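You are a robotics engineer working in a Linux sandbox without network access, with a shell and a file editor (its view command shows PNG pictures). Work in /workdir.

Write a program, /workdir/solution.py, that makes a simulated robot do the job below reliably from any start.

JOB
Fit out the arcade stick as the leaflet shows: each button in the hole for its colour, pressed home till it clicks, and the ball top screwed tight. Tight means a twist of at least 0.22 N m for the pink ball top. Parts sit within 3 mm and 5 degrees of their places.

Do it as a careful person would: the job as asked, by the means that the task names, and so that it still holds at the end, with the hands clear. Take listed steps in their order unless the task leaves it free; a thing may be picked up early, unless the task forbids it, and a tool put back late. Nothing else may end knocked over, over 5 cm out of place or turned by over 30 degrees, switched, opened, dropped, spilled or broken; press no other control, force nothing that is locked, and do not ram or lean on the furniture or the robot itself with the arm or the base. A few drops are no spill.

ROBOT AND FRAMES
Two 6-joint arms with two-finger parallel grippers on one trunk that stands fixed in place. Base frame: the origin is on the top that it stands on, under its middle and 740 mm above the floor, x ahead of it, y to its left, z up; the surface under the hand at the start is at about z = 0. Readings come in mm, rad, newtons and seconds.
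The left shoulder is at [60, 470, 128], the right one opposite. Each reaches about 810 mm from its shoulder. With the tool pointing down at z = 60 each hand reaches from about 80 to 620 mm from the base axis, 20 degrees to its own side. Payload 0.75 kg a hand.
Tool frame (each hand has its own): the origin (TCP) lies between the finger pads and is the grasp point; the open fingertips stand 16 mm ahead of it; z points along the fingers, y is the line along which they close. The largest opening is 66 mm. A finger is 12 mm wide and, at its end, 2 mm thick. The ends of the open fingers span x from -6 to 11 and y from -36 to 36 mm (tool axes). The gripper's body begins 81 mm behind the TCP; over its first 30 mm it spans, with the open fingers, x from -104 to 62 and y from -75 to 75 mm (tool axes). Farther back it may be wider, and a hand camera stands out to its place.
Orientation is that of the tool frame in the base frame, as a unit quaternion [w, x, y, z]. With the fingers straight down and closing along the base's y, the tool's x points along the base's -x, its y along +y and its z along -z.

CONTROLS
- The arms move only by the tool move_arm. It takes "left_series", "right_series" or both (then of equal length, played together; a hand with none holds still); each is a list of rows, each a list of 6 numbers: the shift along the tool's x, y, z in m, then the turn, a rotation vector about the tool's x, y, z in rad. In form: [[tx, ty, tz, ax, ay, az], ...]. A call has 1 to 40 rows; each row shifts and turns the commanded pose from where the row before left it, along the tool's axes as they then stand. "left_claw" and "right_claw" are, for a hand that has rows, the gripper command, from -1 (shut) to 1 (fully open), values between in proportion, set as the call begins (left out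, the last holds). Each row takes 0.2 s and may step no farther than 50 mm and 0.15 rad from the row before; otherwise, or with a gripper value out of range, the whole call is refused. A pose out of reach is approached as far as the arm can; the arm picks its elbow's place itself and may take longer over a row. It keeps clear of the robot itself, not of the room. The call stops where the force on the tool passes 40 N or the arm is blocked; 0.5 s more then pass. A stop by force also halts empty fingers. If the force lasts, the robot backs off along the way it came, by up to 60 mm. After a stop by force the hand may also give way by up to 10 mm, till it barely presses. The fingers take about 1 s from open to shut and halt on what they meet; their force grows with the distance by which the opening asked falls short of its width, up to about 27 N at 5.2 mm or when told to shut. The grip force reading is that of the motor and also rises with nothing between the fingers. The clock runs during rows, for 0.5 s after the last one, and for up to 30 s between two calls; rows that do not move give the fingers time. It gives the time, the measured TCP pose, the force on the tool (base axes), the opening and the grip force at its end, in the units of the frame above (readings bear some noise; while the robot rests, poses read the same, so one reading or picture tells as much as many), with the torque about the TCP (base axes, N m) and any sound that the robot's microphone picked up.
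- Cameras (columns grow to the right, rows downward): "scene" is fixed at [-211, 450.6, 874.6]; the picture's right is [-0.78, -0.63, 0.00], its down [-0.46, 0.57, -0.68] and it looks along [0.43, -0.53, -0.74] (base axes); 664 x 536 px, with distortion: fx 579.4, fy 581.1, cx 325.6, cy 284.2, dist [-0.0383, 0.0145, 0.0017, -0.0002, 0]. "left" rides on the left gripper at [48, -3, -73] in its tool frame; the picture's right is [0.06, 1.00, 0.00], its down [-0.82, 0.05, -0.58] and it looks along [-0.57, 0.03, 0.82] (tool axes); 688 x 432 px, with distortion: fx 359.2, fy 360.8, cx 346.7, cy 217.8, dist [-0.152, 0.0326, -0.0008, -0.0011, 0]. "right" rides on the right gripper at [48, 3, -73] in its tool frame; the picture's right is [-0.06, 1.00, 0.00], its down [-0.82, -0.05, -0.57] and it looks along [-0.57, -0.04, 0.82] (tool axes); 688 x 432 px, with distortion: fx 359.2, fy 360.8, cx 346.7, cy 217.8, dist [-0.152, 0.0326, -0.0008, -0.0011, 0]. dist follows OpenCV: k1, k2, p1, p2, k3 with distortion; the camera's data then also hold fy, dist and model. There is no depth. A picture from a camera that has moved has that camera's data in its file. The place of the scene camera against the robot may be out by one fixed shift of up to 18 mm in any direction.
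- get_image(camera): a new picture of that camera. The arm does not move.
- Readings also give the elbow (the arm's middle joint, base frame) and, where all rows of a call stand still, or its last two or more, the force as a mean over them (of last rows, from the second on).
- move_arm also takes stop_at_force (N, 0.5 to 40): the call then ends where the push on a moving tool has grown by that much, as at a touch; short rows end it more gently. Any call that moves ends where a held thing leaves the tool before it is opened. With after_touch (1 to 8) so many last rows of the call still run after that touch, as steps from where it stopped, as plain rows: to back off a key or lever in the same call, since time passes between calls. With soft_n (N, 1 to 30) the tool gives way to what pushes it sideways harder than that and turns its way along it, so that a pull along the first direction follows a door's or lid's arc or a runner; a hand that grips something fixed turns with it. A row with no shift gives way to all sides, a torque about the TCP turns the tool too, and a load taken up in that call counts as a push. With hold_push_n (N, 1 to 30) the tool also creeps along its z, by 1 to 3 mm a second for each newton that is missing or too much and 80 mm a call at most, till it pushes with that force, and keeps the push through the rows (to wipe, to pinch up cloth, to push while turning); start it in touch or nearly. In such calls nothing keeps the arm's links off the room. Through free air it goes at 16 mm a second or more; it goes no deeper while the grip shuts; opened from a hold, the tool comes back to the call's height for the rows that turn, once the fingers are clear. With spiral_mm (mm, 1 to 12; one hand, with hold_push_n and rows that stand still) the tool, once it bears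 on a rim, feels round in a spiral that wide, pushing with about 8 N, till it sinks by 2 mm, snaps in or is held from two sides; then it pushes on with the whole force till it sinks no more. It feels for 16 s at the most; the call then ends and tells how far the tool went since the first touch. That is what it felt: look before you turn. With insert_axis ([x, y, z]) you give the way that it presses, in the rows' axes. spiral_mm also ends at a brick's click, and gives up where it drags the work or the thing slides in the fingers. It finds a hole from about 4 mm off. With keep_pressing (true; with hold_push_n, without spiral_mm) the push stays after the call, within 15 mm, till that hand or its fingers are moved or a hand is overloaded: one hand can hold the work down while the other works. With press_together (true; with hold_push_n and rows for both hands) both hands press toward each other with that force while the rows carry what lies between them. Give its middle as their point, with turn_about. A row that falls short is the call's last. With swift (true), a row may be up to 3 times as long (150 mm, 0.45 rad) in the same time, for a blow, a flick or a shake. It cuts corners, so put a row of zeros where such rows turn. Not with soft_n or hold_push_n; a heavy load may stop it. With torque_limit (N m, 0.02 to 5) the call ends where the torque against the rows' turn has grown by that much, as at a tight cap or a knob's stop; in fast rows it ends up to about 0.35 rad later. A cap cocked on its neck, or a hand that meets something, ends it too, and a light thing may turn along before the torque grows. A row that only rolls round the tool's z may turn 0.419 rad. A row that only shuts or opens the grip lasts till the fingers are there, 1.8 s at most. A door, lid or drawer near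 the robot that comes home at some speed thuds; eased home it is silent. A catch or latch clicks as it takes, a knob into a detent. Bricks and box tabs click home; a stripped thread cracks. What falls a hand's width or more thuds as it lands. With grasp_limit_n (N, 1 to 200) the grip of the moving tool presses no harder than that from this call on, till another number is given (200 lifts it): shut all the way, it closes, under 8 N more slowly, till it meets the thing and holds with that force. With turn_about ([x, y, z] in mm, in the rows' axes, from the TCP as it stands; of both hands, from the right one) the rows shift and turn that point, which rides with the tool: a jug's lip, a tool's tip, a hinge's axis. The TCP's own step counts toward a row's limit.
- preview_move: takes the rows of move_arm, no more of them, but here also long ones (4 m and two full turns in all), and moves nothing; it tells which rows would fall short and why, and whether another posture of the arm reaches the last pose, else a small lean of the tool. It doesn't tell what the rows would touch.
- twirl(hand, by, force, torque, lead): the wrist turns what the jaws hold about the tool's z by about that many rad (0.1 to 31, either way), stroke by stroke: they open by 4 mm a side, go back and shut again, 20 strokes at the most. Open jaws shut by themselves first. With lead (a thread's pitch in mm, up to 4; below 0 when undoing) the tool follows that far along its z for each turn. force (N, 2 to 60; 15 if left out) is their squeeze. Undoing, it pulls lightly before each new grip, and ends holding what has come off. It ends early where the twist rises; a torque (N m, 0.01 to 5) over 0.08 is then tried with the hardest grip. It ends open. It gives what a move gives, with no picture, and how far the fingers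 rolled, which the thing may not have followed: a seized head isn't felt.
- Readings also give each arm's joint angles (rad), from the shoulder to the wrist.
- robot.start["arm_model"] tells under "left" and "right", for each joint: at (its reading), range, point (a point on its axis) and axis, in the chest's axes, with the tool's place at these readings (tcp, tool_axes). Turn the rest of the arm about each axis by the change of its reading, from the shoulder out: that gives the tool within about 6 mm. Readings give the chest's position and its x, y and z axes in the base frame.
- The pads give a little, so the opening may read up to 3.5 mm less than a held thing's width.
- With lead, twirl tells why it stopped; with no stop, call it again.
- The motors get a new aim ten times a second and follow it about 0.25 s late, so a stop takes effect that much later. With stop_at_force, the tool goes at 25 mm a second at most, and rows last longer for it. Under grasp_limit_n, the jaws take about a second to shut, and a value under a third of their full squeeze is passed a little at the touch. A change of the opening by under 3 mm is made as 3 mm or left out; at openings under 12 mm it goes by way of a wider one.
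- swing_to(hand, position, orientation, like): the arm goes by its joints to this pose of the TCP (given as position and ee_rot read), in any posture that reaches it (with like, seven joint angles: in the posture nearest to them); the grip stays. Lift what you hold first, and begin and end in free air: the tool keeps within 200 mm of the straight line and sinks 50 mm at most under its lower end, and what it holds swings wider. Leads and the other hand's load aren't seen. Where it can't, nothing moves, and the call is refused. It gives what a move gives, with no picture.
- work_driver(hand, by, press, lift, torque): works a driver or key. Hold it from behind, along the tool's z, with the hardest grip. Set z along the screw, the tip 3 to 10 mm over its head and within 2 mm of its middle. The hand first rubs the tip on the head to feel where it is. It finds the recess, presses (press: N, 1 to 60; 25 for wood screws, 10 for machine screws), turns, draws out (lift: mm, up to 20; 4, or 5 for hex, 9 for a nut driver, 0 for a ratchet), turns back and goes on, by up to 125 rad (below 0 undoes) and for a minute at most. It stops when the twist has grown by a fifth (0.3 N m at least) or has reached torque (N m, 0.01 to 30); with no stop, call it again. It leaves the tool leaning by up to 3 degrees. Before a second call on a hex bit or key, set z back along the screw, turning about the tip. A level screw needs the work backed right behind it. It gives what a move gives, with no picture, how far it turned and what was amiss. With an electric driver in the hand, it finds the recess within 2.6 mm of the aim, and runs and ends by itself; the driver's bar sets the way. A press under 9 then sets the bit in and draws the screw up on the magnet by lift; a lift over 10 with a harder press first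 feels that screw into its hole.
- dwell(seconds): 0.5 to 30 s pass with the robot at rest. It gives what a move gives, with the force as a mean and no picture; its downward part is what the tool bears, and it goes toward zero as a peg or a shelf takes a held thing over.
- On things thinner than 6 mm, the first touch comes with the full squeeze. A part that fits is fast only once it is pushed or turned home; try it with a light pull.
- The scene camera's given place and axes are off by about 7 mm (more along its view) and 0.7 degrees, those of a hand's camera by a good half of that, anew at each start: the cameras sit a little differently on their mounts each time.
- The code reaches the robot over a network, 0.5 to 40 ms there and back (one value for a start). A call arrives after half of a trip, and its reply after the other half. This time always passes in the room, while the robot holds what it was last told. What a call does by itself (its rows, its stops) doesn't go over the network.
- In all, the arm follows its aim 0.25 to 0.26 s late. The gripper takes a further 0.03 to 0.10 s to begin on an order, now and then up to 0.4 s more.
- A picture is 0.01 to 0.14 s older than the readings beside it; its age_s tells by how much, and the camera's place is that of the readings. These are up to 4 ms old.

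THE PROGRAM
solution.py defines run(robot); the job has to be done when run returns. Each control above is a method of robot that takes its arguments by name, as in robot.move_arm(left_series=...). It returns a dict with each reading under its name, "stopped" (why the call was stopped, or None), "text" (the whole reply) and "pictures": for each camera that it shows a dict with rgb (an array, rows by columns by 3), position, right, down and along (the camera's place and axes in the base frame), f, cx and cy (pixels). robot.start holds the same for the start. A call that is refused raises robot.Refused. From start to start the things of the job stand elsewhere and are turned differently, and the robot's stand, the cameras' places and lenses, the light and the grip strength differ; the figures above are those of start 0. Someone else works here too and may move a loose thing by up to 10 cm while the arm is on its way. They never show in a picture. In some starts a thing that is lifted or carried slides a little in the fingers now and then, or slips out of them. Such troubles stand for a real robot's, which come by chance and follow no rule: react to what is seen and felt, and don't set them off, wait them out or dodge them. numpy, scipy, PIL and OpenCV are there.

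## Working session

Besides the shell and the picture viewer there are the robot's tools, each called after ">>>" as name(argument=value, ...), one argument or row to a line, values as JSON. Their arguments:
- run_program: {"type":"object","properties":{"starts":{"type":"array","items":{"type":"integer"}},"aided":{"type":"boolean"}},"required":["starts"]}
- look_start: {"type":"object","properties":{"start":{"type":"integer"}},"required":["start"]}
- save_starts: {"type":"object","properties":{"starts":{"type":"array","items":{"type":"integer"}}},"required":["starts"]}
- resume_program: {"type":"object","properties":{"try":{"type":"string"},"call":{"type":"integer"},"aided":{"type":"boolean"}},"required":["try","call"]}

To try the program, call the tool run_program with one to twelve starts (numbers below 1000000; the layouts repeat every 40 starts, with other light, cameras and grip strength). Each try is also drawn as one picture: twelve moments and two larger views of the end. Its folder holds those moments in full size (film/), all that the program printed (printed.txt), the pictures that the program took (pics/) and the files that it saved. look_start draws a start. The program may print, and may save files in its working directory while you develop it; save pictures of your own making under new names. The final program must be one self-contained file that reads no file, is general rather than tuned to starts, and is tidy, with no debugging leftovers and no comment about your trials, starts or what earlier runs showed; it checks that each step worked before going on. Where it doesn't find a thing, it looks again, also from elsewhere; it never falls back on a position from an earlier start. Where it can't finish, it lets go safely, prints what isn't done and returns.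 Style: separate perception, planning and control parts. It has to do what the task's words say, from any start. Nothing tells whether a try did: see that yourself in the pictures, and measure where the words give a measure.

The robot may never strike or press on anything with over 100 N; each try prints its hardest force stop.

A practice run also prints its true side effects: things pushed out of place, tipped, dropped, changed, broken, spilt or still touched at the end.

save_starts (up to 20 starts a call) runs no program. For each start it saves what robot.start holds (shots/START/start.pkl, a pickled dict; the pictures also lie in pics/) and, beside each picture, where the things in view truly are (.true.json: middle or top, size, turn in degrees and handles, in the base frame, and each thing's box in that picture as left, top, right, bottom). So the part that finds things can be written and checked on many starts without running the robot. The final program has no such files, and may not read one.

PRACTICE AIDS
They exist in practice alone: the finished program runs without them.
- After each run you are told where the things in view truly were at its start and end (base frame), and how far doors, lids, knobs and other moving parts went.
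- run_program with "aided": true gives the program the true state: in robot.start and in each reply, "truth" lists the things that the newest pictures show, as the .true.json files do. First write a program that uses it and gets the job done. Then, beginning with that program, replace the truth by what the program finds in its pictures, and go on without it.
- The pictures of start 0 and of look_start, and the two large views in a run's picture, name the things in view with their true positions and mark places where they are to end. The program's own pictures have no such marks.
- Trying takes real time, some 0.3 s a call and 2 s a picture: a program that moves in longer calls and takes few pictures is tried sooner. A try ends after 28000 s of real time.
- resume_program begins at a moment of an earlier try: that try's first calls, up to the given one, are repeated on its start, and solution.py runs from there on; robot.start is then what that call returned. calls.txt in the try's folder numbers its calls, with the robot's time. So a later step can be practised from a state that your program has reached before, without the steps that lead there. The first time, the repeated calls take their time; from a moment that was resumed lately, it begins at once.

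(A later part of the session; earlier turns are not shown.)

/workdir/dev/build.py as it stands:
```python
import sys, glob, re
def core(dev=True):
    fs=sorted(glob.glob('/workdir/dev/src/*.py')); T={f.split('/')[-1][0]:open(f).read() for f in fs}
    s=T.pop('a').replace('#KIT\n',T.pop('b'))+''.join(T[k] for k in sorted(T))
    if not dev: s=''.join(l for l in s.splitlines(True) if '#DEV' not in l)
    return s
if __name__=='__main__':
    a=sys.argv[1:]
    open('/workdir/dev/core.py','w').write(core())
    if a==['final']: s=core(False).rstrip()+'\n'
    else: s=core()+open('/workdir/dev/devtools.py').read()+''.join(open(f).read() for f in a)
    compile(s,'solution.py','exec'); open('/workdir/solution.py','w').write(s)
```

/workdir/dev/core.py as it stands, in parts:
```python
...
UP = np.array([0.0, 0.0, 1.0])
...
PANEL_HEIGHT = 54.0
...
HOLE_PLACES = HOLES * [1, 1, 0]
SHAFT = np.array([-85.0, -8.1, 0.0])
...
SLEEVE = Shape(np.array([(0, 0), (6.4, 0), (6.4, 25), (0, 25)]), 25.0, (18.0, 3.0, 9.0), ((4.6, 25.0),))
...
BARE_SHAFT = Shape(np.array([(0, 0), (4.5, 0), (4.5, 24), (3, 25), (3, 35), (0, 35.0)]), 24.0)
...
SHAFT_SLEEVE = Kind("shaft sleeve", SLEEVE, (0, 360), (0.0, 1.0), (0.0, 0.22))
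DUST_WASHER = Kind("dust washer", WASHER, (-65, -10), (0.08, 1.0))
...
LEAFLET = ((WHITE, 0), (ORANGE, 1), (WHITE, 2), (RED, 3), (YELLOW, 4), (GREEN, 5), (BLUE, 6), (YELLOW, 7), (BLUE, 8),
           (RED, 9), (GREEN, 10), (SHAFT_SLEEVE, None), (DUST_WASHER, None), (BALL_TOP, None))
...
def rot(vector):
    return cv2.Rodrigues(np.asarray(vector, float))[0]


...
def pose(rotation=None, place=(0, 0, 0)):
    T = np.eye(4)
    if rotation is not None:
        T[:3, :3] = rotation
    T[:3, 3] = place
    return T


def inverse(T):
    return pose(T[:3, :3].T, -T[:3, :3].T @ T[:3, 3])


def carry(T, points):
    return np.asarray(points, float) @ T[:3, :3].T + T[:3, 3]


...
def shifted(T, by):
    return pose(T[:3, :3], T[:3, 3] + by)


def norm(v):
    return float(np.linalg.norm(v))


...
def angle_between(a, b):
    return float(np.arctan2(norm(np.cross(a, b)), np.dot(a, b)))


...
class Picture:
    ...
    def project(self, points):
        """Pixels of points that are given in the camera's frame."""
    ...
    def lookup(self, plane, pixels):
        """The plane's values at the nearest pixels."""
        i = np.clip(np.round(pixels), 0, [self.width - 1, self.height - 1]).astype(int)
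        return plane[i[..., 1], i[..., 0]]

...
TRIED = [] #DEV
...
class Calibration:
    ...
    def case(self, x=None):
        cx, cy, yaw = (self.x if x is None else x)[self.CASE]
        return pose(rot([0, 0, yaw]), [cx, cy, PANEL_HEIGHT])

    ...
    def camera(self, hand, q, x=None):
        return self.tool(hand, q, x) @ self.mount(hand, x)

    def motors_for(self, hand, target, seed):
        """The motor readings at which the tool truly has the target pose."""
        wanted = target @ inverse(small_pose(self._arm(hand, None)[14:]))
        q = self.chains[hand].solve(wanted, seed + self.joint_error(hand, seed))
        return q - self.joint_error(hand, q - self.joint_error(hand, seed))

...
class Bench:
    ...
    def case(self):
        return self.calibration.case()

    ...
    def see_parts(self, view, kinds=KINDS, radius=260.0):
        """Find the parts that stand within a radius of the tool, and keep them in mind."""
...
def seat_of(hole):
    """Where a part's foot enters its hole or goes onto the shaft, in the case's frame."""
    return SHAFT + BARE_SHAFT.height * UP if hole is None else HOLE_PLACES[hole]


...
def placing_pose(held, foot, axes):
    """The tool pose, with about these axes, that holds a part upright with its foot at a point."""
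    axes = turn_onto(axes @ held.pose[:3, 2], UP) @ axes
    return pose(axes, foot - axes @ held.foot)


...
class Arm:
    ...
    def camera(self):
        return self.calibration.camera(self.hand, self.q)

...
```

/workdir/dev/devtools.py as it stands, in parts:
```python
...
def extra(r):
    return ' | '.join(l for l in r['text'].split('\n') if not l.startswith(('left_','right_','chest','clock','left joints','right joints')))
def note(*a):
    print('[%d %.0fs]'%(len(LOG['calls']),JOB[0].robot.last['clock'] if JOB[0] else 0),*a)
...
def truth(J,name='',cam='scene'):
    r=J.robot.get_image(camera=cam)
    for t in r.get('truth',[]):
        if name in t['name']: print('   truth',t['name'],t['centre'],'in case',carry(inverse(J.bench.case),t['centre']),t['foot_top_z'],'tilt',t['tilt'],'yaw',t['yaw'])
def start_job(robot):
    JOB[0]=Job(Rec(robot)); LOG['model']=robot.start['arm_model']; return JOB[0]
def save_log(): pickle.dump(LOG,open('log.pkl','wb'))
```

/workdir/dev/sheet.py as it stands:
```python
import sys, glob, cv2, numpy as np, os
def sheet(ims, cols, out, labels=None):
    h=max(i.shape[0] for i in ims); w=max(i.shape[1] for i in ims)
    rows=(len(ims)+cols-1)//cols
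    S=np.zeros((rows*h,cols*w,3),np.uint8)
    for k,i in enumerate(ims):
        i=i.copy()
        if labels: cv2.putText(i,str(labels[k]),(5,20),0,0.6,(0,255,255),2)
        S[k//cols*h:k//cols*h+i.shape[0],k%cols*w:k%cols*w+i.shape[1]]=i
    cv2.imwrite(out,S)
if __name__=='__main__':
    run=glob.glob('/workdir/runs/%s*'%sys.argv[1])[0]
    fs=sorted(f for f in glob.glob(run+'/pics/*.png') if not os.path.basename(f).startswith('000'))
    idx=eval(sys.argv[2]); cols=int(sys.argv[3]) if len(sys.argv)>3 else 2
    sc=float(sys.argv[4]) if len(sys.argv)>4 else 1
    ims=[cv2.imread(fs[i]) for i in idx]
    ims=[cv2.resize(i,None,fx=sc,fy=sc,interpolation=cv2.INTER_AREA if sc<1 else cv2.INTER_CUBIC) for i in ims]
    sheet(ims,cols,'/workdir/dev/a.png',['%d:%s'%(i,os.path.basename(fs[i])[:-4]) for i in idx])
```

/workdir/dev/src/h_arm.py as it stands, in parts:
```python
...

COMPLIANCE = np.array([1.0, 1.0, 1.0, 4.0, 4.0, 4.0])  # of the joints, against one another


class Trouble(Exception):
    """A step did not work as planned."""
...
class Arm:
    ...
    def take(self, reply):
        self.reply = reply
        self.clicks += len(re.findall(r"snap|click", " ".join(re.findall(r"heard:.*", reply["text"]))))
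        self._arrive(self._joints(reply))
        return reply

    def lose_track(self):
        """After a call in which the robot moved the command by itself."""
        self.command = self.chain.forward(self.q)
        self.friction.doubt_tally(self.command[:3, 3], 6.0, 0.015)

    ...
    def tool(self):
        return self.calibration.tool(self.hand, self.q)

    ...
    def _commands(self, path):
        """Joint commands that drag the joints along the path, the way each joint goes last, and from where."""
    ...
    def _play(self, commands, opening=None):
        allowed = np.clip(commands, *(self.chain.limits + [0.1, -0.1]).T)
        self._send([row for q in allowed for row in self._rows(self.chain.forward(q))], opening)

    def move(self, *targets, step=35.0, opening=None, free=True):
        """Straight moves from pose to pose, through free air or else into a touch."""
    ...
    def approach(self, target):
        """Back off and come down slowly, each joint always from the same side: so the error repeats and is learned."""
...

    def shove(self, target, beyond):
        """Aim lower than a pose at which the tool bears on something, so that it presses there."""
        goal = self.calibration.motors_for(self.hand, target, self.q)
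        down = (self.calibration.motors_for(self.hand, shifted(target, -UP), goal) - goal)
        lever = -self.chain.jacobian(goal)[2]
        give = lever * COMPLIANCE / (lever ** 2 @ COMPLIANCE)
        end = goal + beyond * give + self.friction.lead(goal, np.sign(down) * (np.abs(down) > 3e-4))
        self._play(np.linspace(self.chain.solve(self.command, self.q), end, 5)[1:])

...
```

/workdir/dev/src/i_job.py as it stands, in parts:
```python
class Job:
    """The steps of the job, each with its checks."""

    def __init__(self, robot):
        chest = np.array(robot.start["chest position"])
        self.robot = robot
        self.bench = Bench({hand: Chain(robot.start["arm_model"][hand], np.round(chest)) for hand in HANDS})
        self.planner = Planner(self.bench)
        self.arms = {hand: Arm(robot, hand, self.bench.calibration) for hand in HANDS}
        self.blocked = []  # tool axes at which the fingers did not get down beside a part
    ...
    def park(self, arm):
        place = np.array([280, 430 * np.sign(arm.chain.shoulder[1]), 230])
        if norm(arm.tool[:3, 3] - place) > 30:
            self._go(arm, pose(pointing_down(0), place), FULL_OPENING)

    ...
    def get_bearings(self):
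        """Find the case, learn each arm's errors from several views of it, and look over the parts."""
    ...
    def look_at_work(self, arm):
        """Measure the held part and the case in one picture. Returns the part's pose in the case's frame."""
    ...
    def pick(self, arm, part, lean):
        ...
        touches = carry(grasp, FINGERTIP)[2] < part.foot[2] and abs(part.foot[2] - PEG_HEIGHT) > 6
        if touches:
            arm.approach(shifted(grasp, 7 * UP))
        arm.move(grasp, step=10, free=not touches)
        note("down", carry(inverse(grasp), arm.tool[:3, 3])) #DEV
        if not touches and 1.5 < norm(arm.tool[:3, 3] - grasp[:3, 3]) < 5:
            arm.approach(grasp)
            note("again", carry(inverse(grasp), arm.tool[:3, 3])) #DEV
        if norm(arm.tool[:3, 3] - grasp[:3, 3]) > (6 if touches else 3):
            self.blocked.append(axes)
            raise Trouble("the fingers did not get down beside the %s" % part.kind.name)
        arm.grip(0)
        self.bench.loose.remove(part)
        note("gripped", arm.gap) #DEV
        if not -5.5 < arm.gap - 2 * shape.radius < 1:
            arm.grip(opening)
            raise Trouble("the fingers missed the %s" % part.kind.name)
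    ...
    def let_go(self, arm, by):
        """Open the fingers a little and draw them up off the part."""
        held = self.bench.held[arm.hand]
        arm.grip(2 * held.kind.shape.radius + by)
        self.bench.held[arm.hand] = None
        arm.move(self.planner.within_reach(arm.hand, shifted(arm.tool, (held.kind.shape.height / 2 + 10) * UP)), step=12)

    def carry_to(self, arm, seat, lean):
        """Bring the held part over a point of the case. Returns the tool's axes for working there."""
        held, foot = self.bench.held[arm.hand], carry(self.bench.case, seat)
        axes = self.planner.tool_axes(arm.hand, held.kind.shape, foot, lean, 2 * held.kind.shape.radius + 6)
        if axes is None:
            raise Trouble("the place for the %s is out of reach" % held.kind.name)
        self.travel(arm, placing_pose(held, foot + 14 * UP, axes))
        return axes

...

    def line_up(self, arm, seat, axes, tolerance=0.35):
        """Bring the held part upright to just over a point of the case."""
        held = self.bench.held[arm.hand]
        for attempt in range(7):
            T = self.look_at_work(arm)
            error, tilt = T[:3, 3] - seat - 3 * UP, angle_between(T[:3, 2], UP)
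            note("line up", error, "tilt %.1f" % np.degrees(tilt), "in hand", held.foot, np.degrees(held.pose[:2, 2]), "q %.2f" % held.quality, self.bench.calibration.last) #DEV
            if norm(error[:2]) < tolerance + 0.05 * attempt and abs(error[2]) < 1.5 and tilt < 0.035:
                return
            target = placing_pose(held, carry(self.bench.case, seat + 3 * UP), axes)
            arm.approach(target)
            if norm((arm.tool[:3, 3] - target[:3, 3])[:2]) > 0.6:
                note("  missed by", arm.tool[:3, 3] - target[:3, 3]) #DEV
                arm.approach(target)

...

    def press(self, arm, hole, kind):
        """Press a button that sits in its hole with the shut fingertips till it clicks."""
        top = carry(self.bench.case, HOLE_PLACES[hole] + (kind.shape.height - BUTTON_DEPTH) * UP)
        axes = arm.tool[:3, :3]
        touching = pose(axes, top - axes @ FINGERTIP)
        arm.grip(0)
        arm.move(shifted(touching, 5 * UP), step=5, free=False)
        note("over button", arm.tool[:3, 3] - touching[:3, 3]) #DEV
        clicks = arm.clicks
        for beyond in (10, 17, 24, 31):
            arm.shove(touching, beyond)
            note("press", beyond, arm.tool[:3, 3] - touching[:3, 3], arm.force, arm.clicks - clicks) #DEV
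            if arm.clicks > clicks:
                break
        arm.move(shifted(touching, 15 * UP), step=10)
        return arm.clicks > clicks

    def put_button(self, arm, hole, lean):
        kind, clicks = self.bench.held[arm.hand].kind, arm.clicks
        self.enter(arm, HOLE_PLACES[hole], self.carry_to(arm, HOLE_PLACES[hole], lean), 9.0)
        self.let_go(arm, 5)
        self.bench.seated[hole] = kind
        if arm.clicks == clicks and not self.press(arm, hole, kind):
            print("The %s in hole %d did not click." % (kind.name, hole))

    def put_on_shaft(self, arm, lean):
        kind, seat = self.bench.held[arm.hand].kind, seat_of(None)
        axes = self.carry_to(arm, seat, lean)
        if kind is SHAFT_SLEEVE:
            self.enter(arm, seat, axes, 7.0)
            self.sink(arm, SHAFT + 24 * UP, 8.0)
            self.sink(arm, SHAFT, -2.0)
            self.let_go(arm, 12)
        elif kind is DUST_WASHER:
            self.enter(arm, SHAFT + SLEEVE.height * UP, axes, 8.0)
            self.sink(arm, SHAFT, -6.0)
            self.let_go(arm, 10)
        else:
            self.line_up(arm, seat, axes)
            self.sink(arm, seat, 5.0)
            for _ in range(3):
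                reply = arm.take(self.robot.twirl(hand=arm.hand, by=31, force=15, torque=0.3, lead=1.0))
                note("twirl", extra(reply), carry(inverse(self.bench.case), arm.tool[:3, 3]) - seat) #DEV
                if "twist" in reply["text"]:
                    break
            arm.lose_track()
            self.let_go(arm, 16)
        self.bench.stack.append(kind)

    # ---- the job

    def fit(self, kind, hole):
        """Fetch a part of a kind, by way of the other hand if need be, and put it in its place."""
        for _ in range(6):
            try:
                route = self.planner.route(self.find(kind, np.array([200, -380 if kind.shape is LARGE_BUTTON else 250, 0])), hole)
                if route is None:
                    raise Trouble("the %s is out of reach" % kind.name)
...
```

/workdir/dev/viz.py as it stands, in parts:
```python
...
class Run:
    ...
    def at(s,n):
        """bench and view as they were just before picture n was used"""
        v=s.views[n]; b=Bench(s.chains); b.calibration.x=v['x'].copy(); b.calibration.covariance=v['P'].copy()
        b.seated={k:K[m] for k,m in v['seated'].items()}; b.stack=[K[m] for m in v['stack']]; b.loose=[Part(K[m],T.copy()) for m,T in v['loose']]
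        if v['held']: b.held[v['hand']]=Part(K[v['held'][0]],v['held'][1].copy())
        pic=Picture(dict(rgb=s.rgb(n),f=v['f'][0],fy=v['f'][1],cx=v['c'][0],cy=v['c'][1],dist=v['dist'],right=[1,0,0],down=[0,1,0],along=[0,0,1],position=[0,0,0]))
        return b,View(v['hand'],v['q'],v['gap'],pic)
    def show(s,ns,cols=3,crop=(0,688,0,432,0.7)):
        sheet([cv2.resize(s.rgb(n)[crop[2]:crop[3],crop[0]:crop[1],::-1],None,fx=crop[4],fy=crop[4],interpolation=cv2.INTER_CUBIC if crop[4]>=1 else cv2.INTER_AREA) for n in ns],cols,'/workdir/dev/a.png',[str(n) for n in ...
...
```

```bash
cd /workdir; for m in twist both circle; do grep -E "^T .* $m " runs/017_start0/printed.txt | cut -c1-170; done; grep -c regrip runs/017_start0/printed.txt
```

```text
T 0 20 twist hover [1.4  0.04 2.57] | enc [ 1.67  0.04 -6.54] Fz 1.5 | seen [ 0.55  0.46 -7.44] [-0.4 -0.8] inhand 2.7 -0.3 q0.95
T 3 36 twist hover [-0.2   0.93  2.76] | enc [ 0.16 -0.04 -4.73] Fz 0.0 | seen [ 0.21  0.46 -4.12] [-1.4 -0.1] inhand 2.5 0.7 q0.95
T 6 53 twist hover [ 1.05 -0.21  2.34] | enc [ 1.13 -0.08 -4.95] Fz 0.1 | seen [-0.04 -0.31 -5.48] [-0.6 -0.4] inhand 1.0 4.4 q0.95
T 9 70 twist hover [0.91 0.36 2.03] | enc [ 0.47  0.2  -4.57] Fz 0.8 | seen [ 0.3   0.49 -4.3 ] [-0.5 -0.6] inhand 1.9 2.1 q0.90
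T 12 86 twist hover [ 0.22 -0.05  3.25] | enc [ 0.67  0.27 -7.25] Fz 0.3 | seen [ 0.57 -0.11 -7.17] [-0.2  0.6] inhand 2.5 0.4 q0.98
T 15 101 twist hover [0.28 1.26 1.78] | enc [ 0.51  0.09 -4.96] Fz -1.3 | seen [ 0.06  0.52 -4.96] [ 0.  -0.2] inhand 2.0 1.6 q0.97
T 18 116 twist hover [-0.03  0.47  2.45] | enc [ 0.73 -0.26 -8.09] Fz 0.0 | seen [ 0.49  0.33 -7.99] [ 0.1 -0.1] inhand 1.7 2.6 q0.92
T 21 132 twist hover [ 1.23 -0.04  2.62] | enc [ 1.15  0.17 -5.87] Fz -1.5 | seen [ 0.17  0.22 -7.08] [-2.4 -0. ] inhand 3.1 -1.1 q0.95
T 24 148 twist hover [-0.85  0.42  2.71] | enc [ 0.06 -0.   -5.98] Fz 2.4 | seen [-0.19  0.29 -6.08] [-0.5 -0.3] inhand 3.7 -2.7 q0.97
T 27 163 twist hover [0.97 1.45 1.19] | enc [-0.08  0.26 -6.38] Fz 2.9 | seen [ 0.55  0.33 -6.17] [-1.4 -0.3] inhand 4.1 -3.7 q0.95
T 30 180 twist hover [ 1.36 -0.13  1.68] | enc [ 0.87  0.2  -5.58] Fz 1.7 | seen [ 0.47  0.11 -5.8 ] [ 0.5 -0.5] inhand 3.9 -3.3 q0.95
T 33 195 twist hover [-1.17 -0.9   1.63] | enc [-0.16 -0.02 -6.98] Fz 1.4 | seen [-0.26  0.15 -6.88] [ 0.  -0.1] inhand 3.5 -2.0 q0.97
T 36 210 twist hover [-0.18  0.47  2.09] | enc [ 0.38  0.18 -5.28] Fz 2.2 | seen [ 0.24  0.42 -5.11] [ 0.  -0.3] inhand 3.6 -2.1 q0.97
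T 39 226 twist hover [0.53 0.14 2.33] | enc [ 1.02 -0.24 -6.24] Fz 0.7 | seen [ 0.09 -0.06 -6.01] [ 1.4 -0.3] inhand 3.7 -2.4 q0.95
T 42 241 twist hover [-1.12  0.03  1.69] | enc [-0.42  0.18 -7.43] Fz 1.3 | seen [ 0.27  0.53 -6.97] [-1.8 -0.6] inhand 4.1 -2.8 q1.00
T 45 257 twist hover [ 1.1  -0.36  2.32] | enc [ 0.7  -0.22 -6.35] Fz 0.5 | seen [ 0.43  0.01 -6.54] [0.2 0. ] inhand 4.0 -2.4 q0.97
T 48 272 twist hover [1.37 0.05 2.37] | enc [ 1.72  0.14 -7.09] Fz 0.8 | seen [ 0.37  0.5  -8.43] [-0.2 -0.1] inhand 3.8 -1.7 q0.93
T 51 303 twist hover [0.38 0.55 2.34] | enc [ 0.41  0.16 -6.58] Fz 0.8 | seen [ 0.24  0.24 -6.35] [-0.5  0.4] inhand 3.4 -0.7 q0.97
T 54 318 twist hover [ 1.49 -0.29  1.62] | enc [ 0.5  -0.43 -6.45] Fz 3.1 | seen [ 0.27  0.11 -6.35] [ 0.2 -0.2] inhand 3.6 -1.3 q0.95
T 57 334 twist hover [0.87 0.41 3.31] | enc [ 0.46 -0.08 -5.73] Fz 0.8 | seen [ 0.15  0.04 -5.46] [ 0.5 -0.2] inhand 4.1 -2.4 q0.97
T 2 30 both hover [1.48 0.09 1.97] | enc [ 0.96 -0.43 -6.55] Fz 1.6 | seen [-0.24  0.34 -6.84] [ 2.2 -1.5] inhand 1.8 1.7 q0.93
T 5 47 both hover [ 1.42 -0.76  2.39] | enc [ 1.14 -0.26 -4.76] Fz -0.6 | seen [-0.09  0.04 -4.87] [ 2.5 -1.3] inhand 0.7 5.0 q0.92
T 8 64 both hover [-1.14 -0.37 -0.07] | enc [-2.28 -0.47 -5.32] Fz 0.6 | seen [-0.05  0.06 -3.94] [-2.1  0.4] inhand 1.8 2.4 q0.95
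T 11 80 both hover [-0.62  0.29  2.16] | enc [ 0.16  0.   -4.94] Fz -1.0 | seen [ 0.52  0.31 -5.06] [-1.9  0.4] inhand 2.7 -0.1 q0.97
T 14 96 both hover [-1.35 -1.33  2.8 ] | enc [-0.21  0.33 -1.31] Fz 4.7 | seen [ 0.    0.31 -1.1 ] [-1.   1.3] inhand 2.3 1.2 q0.90
T 17 111 both hover [1.14 0.06 2.07] | enc [ 0.57  0.6  -4.45] Fz 0.2 | seen [ 0.13  0.54 -4.91] [ 1.2 -0.1] inhand 1.7 2.4 q0.92
T 20 127 both hover [0.35 1.42 2.27] | enc [-0.07  0.33 -5.11] Fz -0.2 | seen [ 0.48  0.49 -5.29] [-1.2  0. ] inhand 2.2 1.2 q0.97
T 23 142 both hover [-0.4   1.62  2.76] | enc [-0.69  0.55 -1.36] Fz 2.8 | seen [-0.2   0.55 -0.95] [-0.7  0.4] inhand 3.9 -2.9 q0.95
T 26 158 both hover [0.25 1.06 1.55] | enc [ 0.27  0.43 -4.8 ] Fz 0.0 | seen [ 0.28  0.47 -4.81] [ 0.9 -0.3] inhand 3.6 -2.4 q0.95
T 29 174 both hover [-0.38  0.11  2.09] | enc [-0.13 -0.02 -4.25] Fz -0.8 | seen [ 0.8   0.39 -3.91] [-1.2 -0.4] inhand 4.5 -4.5 q0.97
T 32 190 both hover [ 0.49 -0.12  2.33] | enc [ 0.39  0.12 -3.96] Fz -2.0 | seen [ 0.41  0.26 -4.01] [ 0.8 -0.1] inhand 3.6 -2.2 q0.95
T 35 205 both hover [ 0.97 -0.12  2.33] | enc [ 0.73 -0.47 -5.37] Fz -1.0 | seen [ 0.43 -0.03 -5.44] [0.4 0.1] inhand 3.7 -2.5 q0.97
T 38 220 both hover [0.27 1.17 1.8 ] | enc [-0.68  0.48 -1.38] Fz 1.2 | seen [ 0.23  0.76 -1.16] [-1.8 -0.1] inhand 4.4 -4.2 q0.95
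T 41 236 both hover [ 1.78 -0.41  0.43] | enc [ 0.2  -0.19 -4.58] Fz 0.3 | seen [ 0.08  0.14 -4.29] [0.2 0.2] inhand 3.3 -1.0 q0.90
T 44 252 both hover [0.42 0.35 2.03] | enc [ 0.02 -0.11 -5.05] Fz 0.2 | seen [-0.21  0.15 -4.75] [ 0.2 -0.1] inhand 4.0 -2.6 q0.95
T 47 267 both hover [-0.75 -0.26  3.3 ] | enc [-0.07 -0.07 -6.39] Fz 3.2 | seen [-0.09  0.02 -6.12] [0.2 0. ] inhand 3.8 -1.9 q0.93
T 50 283 both hover [-1.38 -0.3   2.16] | enc [-0.77 -0.14 -7.4 ] Fz 1.4 | seen [ 0.54  0.13 -7.73] [-4.9 -0.2] inhand 5.6 -6.9 q0.96
T 53 313 both hover [ 0.02 -0.66  2.07] | enc [ 0.08 -0.95 -4.6 ] Fz -0.5 | seen [ 0.03 -0.22 -4.79] [-0.7 -0.5] inhand 3.8 -1.6 q0.95
T 56 328 both hover [1.61 0.12 3.59] | enc [ 2.19  0.07 -3.59] Fz 0.8 | seen [ 0.26  0.06 -5.04] [-0.5 -1.1] inhand 4.8 -3.6 q0.95
T 59 344 both hover [ 0.21 -0.01  2.18] | enc [-0.04  0.01 -5.87] Fz 2.4 | seen [-0.16 -0.08 -5.76] [0.3 0.5] inhand 4.1 -2.2 q0.97
T 1 25 circle hover [ 0.02 -1.1   2.62] | enc [ 0.22 -0.5  -5.93] Fz 1.8 | seen [ 0.32 -0.23 -5.59] [0.  0.5] inhand 2.7 -0.3 q0.98
T 4 41 circle hover [ 1.46 -0.1   3.27] | enc [ 2.06  0.63 -6.8 ] Fz 2.2 | seen [ 0.12 -0.26 -7.89] [0.8 0. ] inhand 2.1 1.4 q0.95
T 7 59 circle hover [0.18 0.22 2.29] | enc [-0.1  -0.05 -5.72] Fz 2.9 | seen [-0.11  0.42 -5.56] [-0.5  0. ] inhand 1.1 4.1 q0.95
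T 10 75 circle hover [0.84 0.21 1.92] | enc [-0.11  0.26 -6.74] Fz 2.1 | seen [-0.1   0.39 -7.11] [-0.2  0.3] inhand 1.9 1.8 q0.95
T 13 91 circle hover [ 1.29 -0.91  1.91] | enc [ 0.2  -0.25 -5.7 ] Fz 0.1 | seen [ 0.12  0.19 -5.83] [ 2.1 -0.7] inhand 1.7 2.3 q0.95
T 16 106 circle hover [1.03 0.38 0.84] | enc [ 0.46 -0.17 -5.22] Fz 2.9 | seen [ 0.52  0.29 -5.15] [-0.1  0.5] inhand 2.0 1.5 q0.97
T 19 121 circle hover [1.37 0.17 3.2 ] | enc [ 1.9   0.05 -7.08] Fz 1.0 | seen [ 0.52  0.22 -7.99] [-0.2  0.4] inhand 1.7 2.5 q0.92
T 22 137 circle hover [-0.75  0.08  1.79] | enc [-0.31 -0.01 -7.06] Fz 0.1 | seen [-0.09  0.32 -7.18] [-0.6  0.1] inhand 3.2 -1.6 q0.95
T 25 153 circle hover [ 0.46 -0.97  2.1 ] | enc [ 0.66 -0.06 -5.16] Fz 1.7 | seen [ 0.4   0.05 -4.98] [-0.2 -0.1] inhand 3.7 -3.0 q0.95
T 28 169 circle hover [ 2.04 -0.34  3.02] | enc [ 0.65 -0.09 -4.63] Fz 3.5 | seen [ 0.38  0.01 -4.36] [ 0.3 -0.2] inhand 3.8 -3.1 q0.95
T 31 185 circle hover [0.07 0.44 2.5 ] | enc [ 0.5   0.22 -5.74] Fz 2.8 | seen [ 0.49  0.34 -5.94] [ 0.5 -0.2] inhand 3.8 -2.9 q0.95
T 34 200 circle hover [0.14 0.43 2.33] | enc [-0.13  0.04 -7.03] Fz 1.9 | seen [-0.23  0.35 -6.96] [-0.2  0. ] inhand 3.6 -2.2 q0.97
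T 37 215 circle hover [-0.44  0.01  1.83] | enc [-0.15 -0.28 -5.81] Fz 2.4 | seen [-0.09 -0.22 -5.74] [ 0.  -0.1] inhand 3.6 -2.1 q0.95
T 40 231 circle hover [ 1.43 -0.03  3.04] | enc [ 1.04 -0.01 -5.94] Fz 2.2 | seen [-0.08  0.41 -6.29] [ 1.1 -0.8] inhand 3.3 -1.4 q0.93
T 43 247 circle hover [-0.18 -0.02  1.78] | enc [ 0.   -0.12 -6.19] Fz 2.7 | seen [-0.22  0.28 -6.15] [-0.  -0.3] inhand 4.0 -2.6 q0.95
T 46 262 circle hover [ 0.54 -0.64  0.78] | enc [ 0.61 -0.48 -5.52] Fz 2.1 | seen [ 0.27 -0.15 -5.38] [0.1 0.1] inhand 3.8 -2.2 q0.97
T 49 278 circle hover [ 0.23 -0.16  2.54] | enc [-0.52 -0.13 -1.9 ] Fz 7.6 | seen [-0.04 -0.24 -1.41] [-0.8  0.1] inhand 4.0 -2.4 q0.95
T 52 308 circle hover [1.06 1.74 1.46] | enc [ 0.49 -0.01 -5.53] Fz 1.8 | seen [ 0.48  0.14 -5.34] [-0.3  0.1] inhand 3.5 -0.8 q0.98
T 55 323 circle hover [ 1.78 -0.05  4.19] | enc [ 1.2   0.3  -0.38] Fz 13.2 | seen [ 0.63 -0.02 -0.64] [-1.4  0.6] inhand 4.8 -3.0 q0.94
T 58 339 circle hover [-0.18  0.96  1.94] | enc [-0.2   0.15 -1.22] Fz 10.0 | seen [-0.72  0.51 -1.14] [0.2 0.1] inhand 4.2 -2.4 q0.95
1
```

```bash
cd /workdir; cat > dev/t2.py <<'E'
import sys; sys.path.insert(0,'/workdir/dev')
from viz import *
import core
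R=Run('014')
for n in (16,18,20,22,28,107):
    b,v=R.at(n); core.TRIED.clear(); f=b.see_parts(v)
    print(n,f)
    for t in core.TRIED:
        if 'white' in t[0] or 'ball' in t[0]: print('    ',t[0],t[1],'%.2f %.2f %.2f'%t[2:])
    cam=b.calibration.camera(v.hand,v.q)
    for P in ([209,266,28],[223,338,28],[323,319,20]):
        px=v.picture.project(carry(inverse(cam),P)); c=v.picture.lookup(v.picture.smooth,px); print('       at',px,c,cv2.cvtColor(np.float32(c).reshape(1,1,3)/255,cv2.COLOR_RGB2HSV)[0,0])
R.show([16,20,28,107],2,(0,688,0,432,0.9))
E
python3 dev/t2.py
```

```text
16 [dust washer [309.4 244.3  17.2] q1.00, shaft sleeve [294.  175.5   1.6] q0.96, small orange button [195.7 194.5   3.5] q0.91]
     small white button [214.23 239.6    5.36] 0.55 0.52 1.00
     ball top [309.28 237.89   2.37] 0.72 0.78 0.75
       at [404.38 337.25] [244.16 246.05 248.1 ] [211.28   0.02   0.97]
       at [385.97 371.88] [229.32 232.83 234.47] [199.15   0.02   0.92]
       at [303.84 362.49] [232.5  110.34 173.24] [329.11   0.53   0.91]
18 [dust washer [309.2 244.4  17.1] q1.00, shaft sleeve [293.8 175.7   1.4] q0.96, small orange button [195.7 194.3   3.7] q0.89]
     small white button [213.21 240.37   4.27] 0.59 0.44 0.88
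     ball top [309.03 238.41   2.18] 0.73 0.72 0.75
       at [404.76 337.51] [253.87 253.9  254.28] [235.49   0.     1.  ]
       at [386.32 372.11] [243.17 244.49 244.63] [185.53   0.01   0.96]
       at [304.15 362.74] [251.17 128.08 194.56] [327.6    0.49   0.98]
20 [dust washer [308.8 243.7  17.5] q1.00, shaft sleeve [293.6 175.4   1.5] q0.96, small orange button [195.5 194.2   3.4] q0.93]
     small white button [214.79 238.53   5.61] 0.54 0.43 1.00
     ball top [308.39 238.63   1.63] 0.71 0.73 0.75
       at [399.82 338.89] [254.88 254.84 254.88] [299.74   0.     1.  ]
       at [381.01 373.19] [242.86 244.82 244.91] [182.77   0.01   0.96]
       at [298.73 363.46] [250.11 120.83 187.8 ] [328.92   0.52   0.98]
22 [dust washer [309.5 244.8  16.9] q1.00, shaft sleeve [294.  175.9   1.5] q0.96, small orange button [195.9 194.9   3.4] q0.90]
     small white button [214.46 239.9    4.62] 0.53 0.47 1.00
     ball top [308.75 239.86   1.78] 0.75 0.65 0.75
       at [394.84 338.44] [241.14 243.25 244.41] [201.34   0.01   0.96]
       at [375.32 372.33] [216.02 219.82 219.87] [180.7    0.02   0.86]
       at [292.95 361.6 ] [235.35 115.87 178.18] [328.71   0.51   0.92]
28 [shaft sleeve [292.  175.    1.4] q0.92, small white button [209.1 266.5   4.6] q0.90, small orange button [194.  193.6   3.9] q0.89, dust washer [307.2 245.2  17. ] q0.89]
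     small white button [209.1  266.46   4.59] 0.81 0.90 1.00
     small white button [214.25 247.5    3.28] 0.52 0.41 1.00
     ball top [304.92 237.65   3.28] 0.53 0.75 0.75
       at [298.65 275.79] [254.76 254.99 255.  ] [181.55   0.     1.  ]
       at [264.85 305.39] [249.69 251.66 252.07] [190.52   0.01   0.99]
       at [185.92 265.01] [21.78 24.54 24.36] [176.     0.11   0.1 ]
107 [dust washer [307.1 245.4  16.3] q1.00, ball top [323.6 319.4   2.8] q1.00, small orange button [194.  191.9   5.9] q0.96, small white button [223.1 338.1   6.8] q0.89, shaft sleeve [294.  170.8   1. ] q0.88, small white button [209.5 265.1   5.1] q0.77, shaft sleeve [282.8 176.3   3.9] q0.73]
     small white button [209.46 265.11   5.11] 0.98 0.77 1.00
     small white button [223.15 338.1    6.84] 0.95 0.89 1.00
     small white button [304.97 239.86   2.14] 0.61 0.34 0.50
     ball top [323.57 319.37   2.79] 0.97 1.00 1.00
       at [344.58 159.39] [254.49 254.09 253.98] [13.57  0.    1.  ]
       at [433.06 182.75] [254.94 255.   255.  ] [179.97   0.     1.  ]
       at [393.38 278.95] [241.41 104.7  167.54] [332.42   0.57   0.95]
```

View /workdir/dev/a.png

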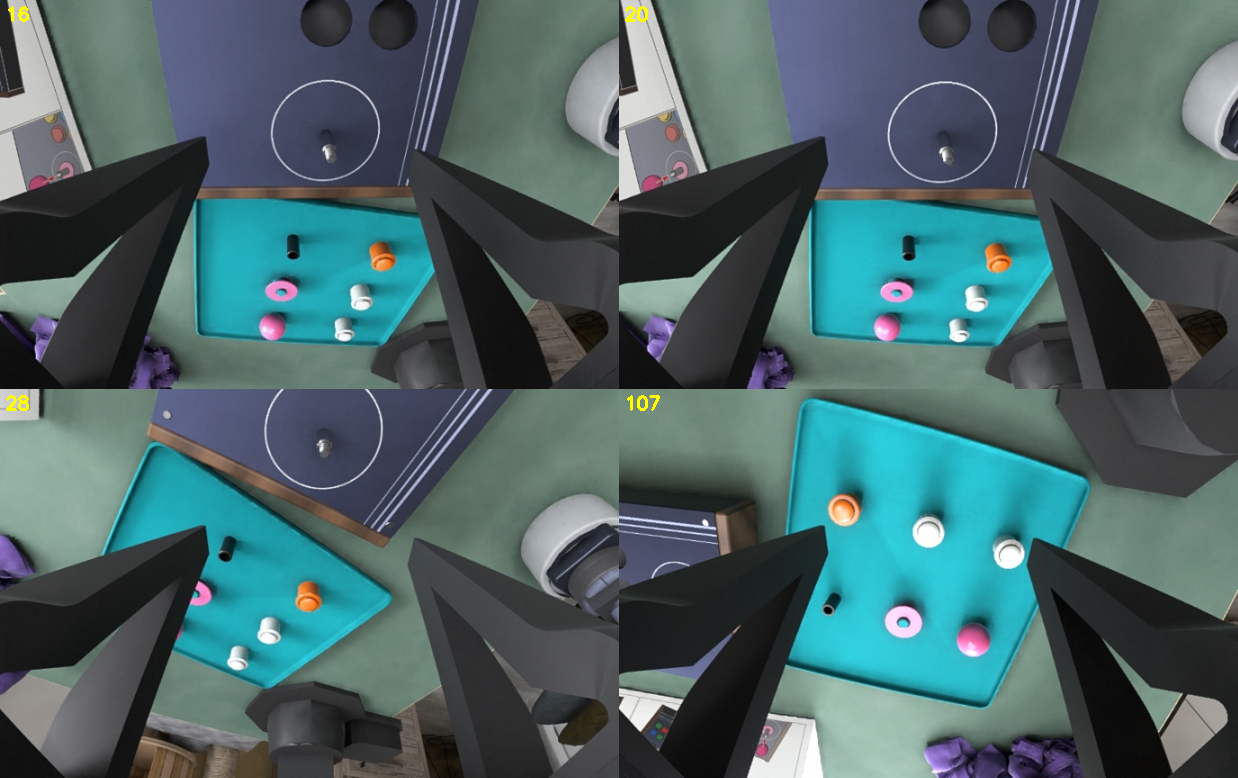

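```bash
cd /workdir; python3 - <<'E'
import re
p='dev/src/h_arm.py'; s=open(p).read()
s=s.replace('''    def shove(self, target, beyond):''','''    def twist_down(self, centre, drops):
        """Sink by these steps while twisting to and fro about an upright line, so that friction cannot jam a fit."""
        start, path = self.tool, [self.q]
        for k, drop in enumerate(np.cumsum([*drops, 0, 0])):
            twist = TWIST[k % len(TWIST)] * min(1, (len(drops) + 1 - k) / 2)
            T = pose(rot(twist * UP), centre - drop * UP) @ shifted(start, -centre)
            path.append(self.calibration.motors_for(self.hand, T, path[-1]))
        self._play(self._commands(path[1:])[0])

    def shove(self, target, beyond):''')
s=s.replace('''against one another
''','''against one another
TWIST = 0.12 * np.array([0, 1, 2, 2, 1, 0, -1, -2, -2, -1])
''')
open(p,'w').write(s)
p='dev/src/i_job.py'; s=open(p).read()
a=s.index('    def line_up('); b=s.index('    def press(')
s=s[:a]+'''    def line_up(self, arm, seat, axes, tolerance=0.9):
        """Bring the held part upright to just over a point of the case."""
        held = self.bench.held[arm.hand]
        for attempt in range(7):
            T = self.look_at_work(arm)
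            error, tilt = T[:3, 3] - seat - HOVER * UP, angle_between(T[:3, 2], UP)
            note("line up", error, "tilt %.1f" % np.degrees(tilt), "in hand", held.foot, np.degrees(held.pose[:2, 2]), "q %.2f" % held.quality, self.bench.calibration.last) #DEV
            if norm(error[:2]) < tolerance + 0.1 * attempt and abs(error[2]) < HOVER and tilt < 0.035:
                return
            target = placing_pose(held, carry(self.bench.case, seat + HOVER * UP), axes)
            if error[2] > 7:
                arm.approach(shifted(target, 4 * UP))
                note("  first", arm.tool[:3, 3] - target[:3, 3] - 4 * UP) #DEV
            arm.approach(target)
            if norm((arm.tool[:3, 3] - target[:3, 3])[:2]) > tolerance + 0.1 * attempt:
                note("  missed by", arm.tool[:3, 3] - target[:3, 3]) #DEV
                arm.approach(target)

    def height_over(self, arm, seat):
        """How far the foot of the held part is above a point of the case."""
        return carry(arm.tool, self.bench.held[arm.hand].foot)[2] - PANEL_HEIGHT - seat[2]

    def lower(self, arm, seat, depth):
        """Lower the held part straight down to a depth under a point of the case."""
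        arm.move(shifted(arm.tool, -(self.height_over(arm, seat) + depth) * UP), step=4, free=False)

    def sink(self, arm, seat, depth):
        """Twist the held part down to a depth under a point of the case. Returns how deep it got."""
        above = self.height_over(arm, seat)
        steps = int(np.ceil(abs(above) / 2))
        arm.twist_down(carry(arm.tool, self.bench.held[arm.hand].foot), [above / steps] * steps + [depth / 11] * 11)
        T = self.look_at_work(arm)
        held = self.bench.held[arm.hand] #DEV
        note("sunk", T[:3, 3] - seat, "tilt %.1f" % np.degrees(angle_between(T[:3, 2], UP)), "in hand", held.foot, np.degrees(held.pose[:2, 2]), "q %.2f" % held.quality, self.bench.calibration.last, arm.force) #DEV
        return seat[2] - T[2, 3]

    def enter(self, arm, start, seat, axes):
        """Line the held part up over a point and sink it past its seat, trying beside the aim if it catches."""
        for aside in ((0, 0), (0, 0), (0.8, 0), (-0.8, 0), (0, 0.8), (0, -0.8)):
            self.line_up(arm, start + [*aside, 0], axes)
            depth = self.sink(arm, seat, 5.5)
            if depth > 3 or depth > 0.7 and self.sink(arm, seat - depth * UP, 4.5) + depth > 3:
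                return
            self.lower(arm, start, -5)
        raise Trouble("the %s does not go in" % self.bench.held[arm.hand].kind.name)

'''+s[b:]
a=s.index('    def put_button('); b=s.index('    # ---- the job')
s=s[:a]+'''    def put_button(self, arm, hole, lean):
        kind, clicks, seat = self.bench.held[arm.hand].kind, arm.clicks, HOLE_PLACES[hole]
        self.enter(arm, seat, seat, self.carry_to(arm, seat, lean))
        self.lower(arm, seat, 9.0)
        self.let_go(arm, 8)
        self.bench.seated[hole] = kind
        if arm.clicks == clicks and not self.press(arm, hole, kind):
            print("The %s in hole %d did not click." % (kind.name, hole))

    def put_on_shaft(self, arm, lean):
        kind, top = self.bench.held[arm.hand].kind, seat_of(None)
        axes = self.carry_to(arm, top, lean)
        if kind is SHAFT_SLEEVE:
            self.enter(arm, top, SHAFT + BARE_SHAFT.rim * UP, axes)
            self.lower(arm, SHAFT, 0.0)
            note("lowered", self.height_over(arm, SHAFT), arm.force) #DEV
            self.let_go(arm, 12)
        elif kind is DUST_WASHER:
            self.enter(arm, top, SHAFT + SLEEVE.height * UP, axes)
            self.lower(arm, SHAFT, -5.0)
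            note("lowered", self.height_over(arm, SHAFT), arm.force) #DEV
            self.let_go(arm, 10)
        else:
            self.line_up(arm, top, axes)
            self.sink(arm, top, 4.0)
            truth(self, "ball", arm.hand) #DEV
            for _ in range(4):
                reply = arm.take(self.robot.twirl(hand=arm.hand, by=31, force=15, torque=0.3, lead=1.0))
                note("twirl", extra(reply), carry(inverse(self.bench.case), arm.tool[:3, 3]) - top, arm.gap) #DEV
                truth(self, "ball", arm.hand) #DEV
                if "twist" in reply["text"]:
                    break
            arm.lose_track()
            self.let_go(arm, 16)
        self.bench.stack.append(kind)
        truth(self, kind.name.split()[-1], arm.hand) #DEV

'''+s[b:]
s=s.replace('''class Job:
''','''HOVER = 2.5  # a part is lined up this far above its seat


class Job:
''',1)
s=s.replace("foot + 14 * UP","foot + 18 * UP")
s=s.replace('''        if norm(arm.tool[:3, 3] - grasp[:3, 3]) > (6 if touches else 3):''','''        if arm.tool[2, 3] - grasp[2, 3] > (5 if touches else 3) or norm(arm.tool[:3, 3] - grasp[:3, 3]) > 6:''')
open(p,'w').write(s)
E
cat > dev/e8.py <<'E'
def run(robot):
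    J=start_job(robot)
    try:
        J.get_bearings()
        for kind,hole in LEAFLET[11:]: J.fit(kind,hole)
        for a in J.arms.values(): J.park(a)
    except Exception: traceback.print_exc(file=sys.stdout)
    finally: save_log()
E
python3 dev/build.py dev/e8.py
```

```text
(no output)
```

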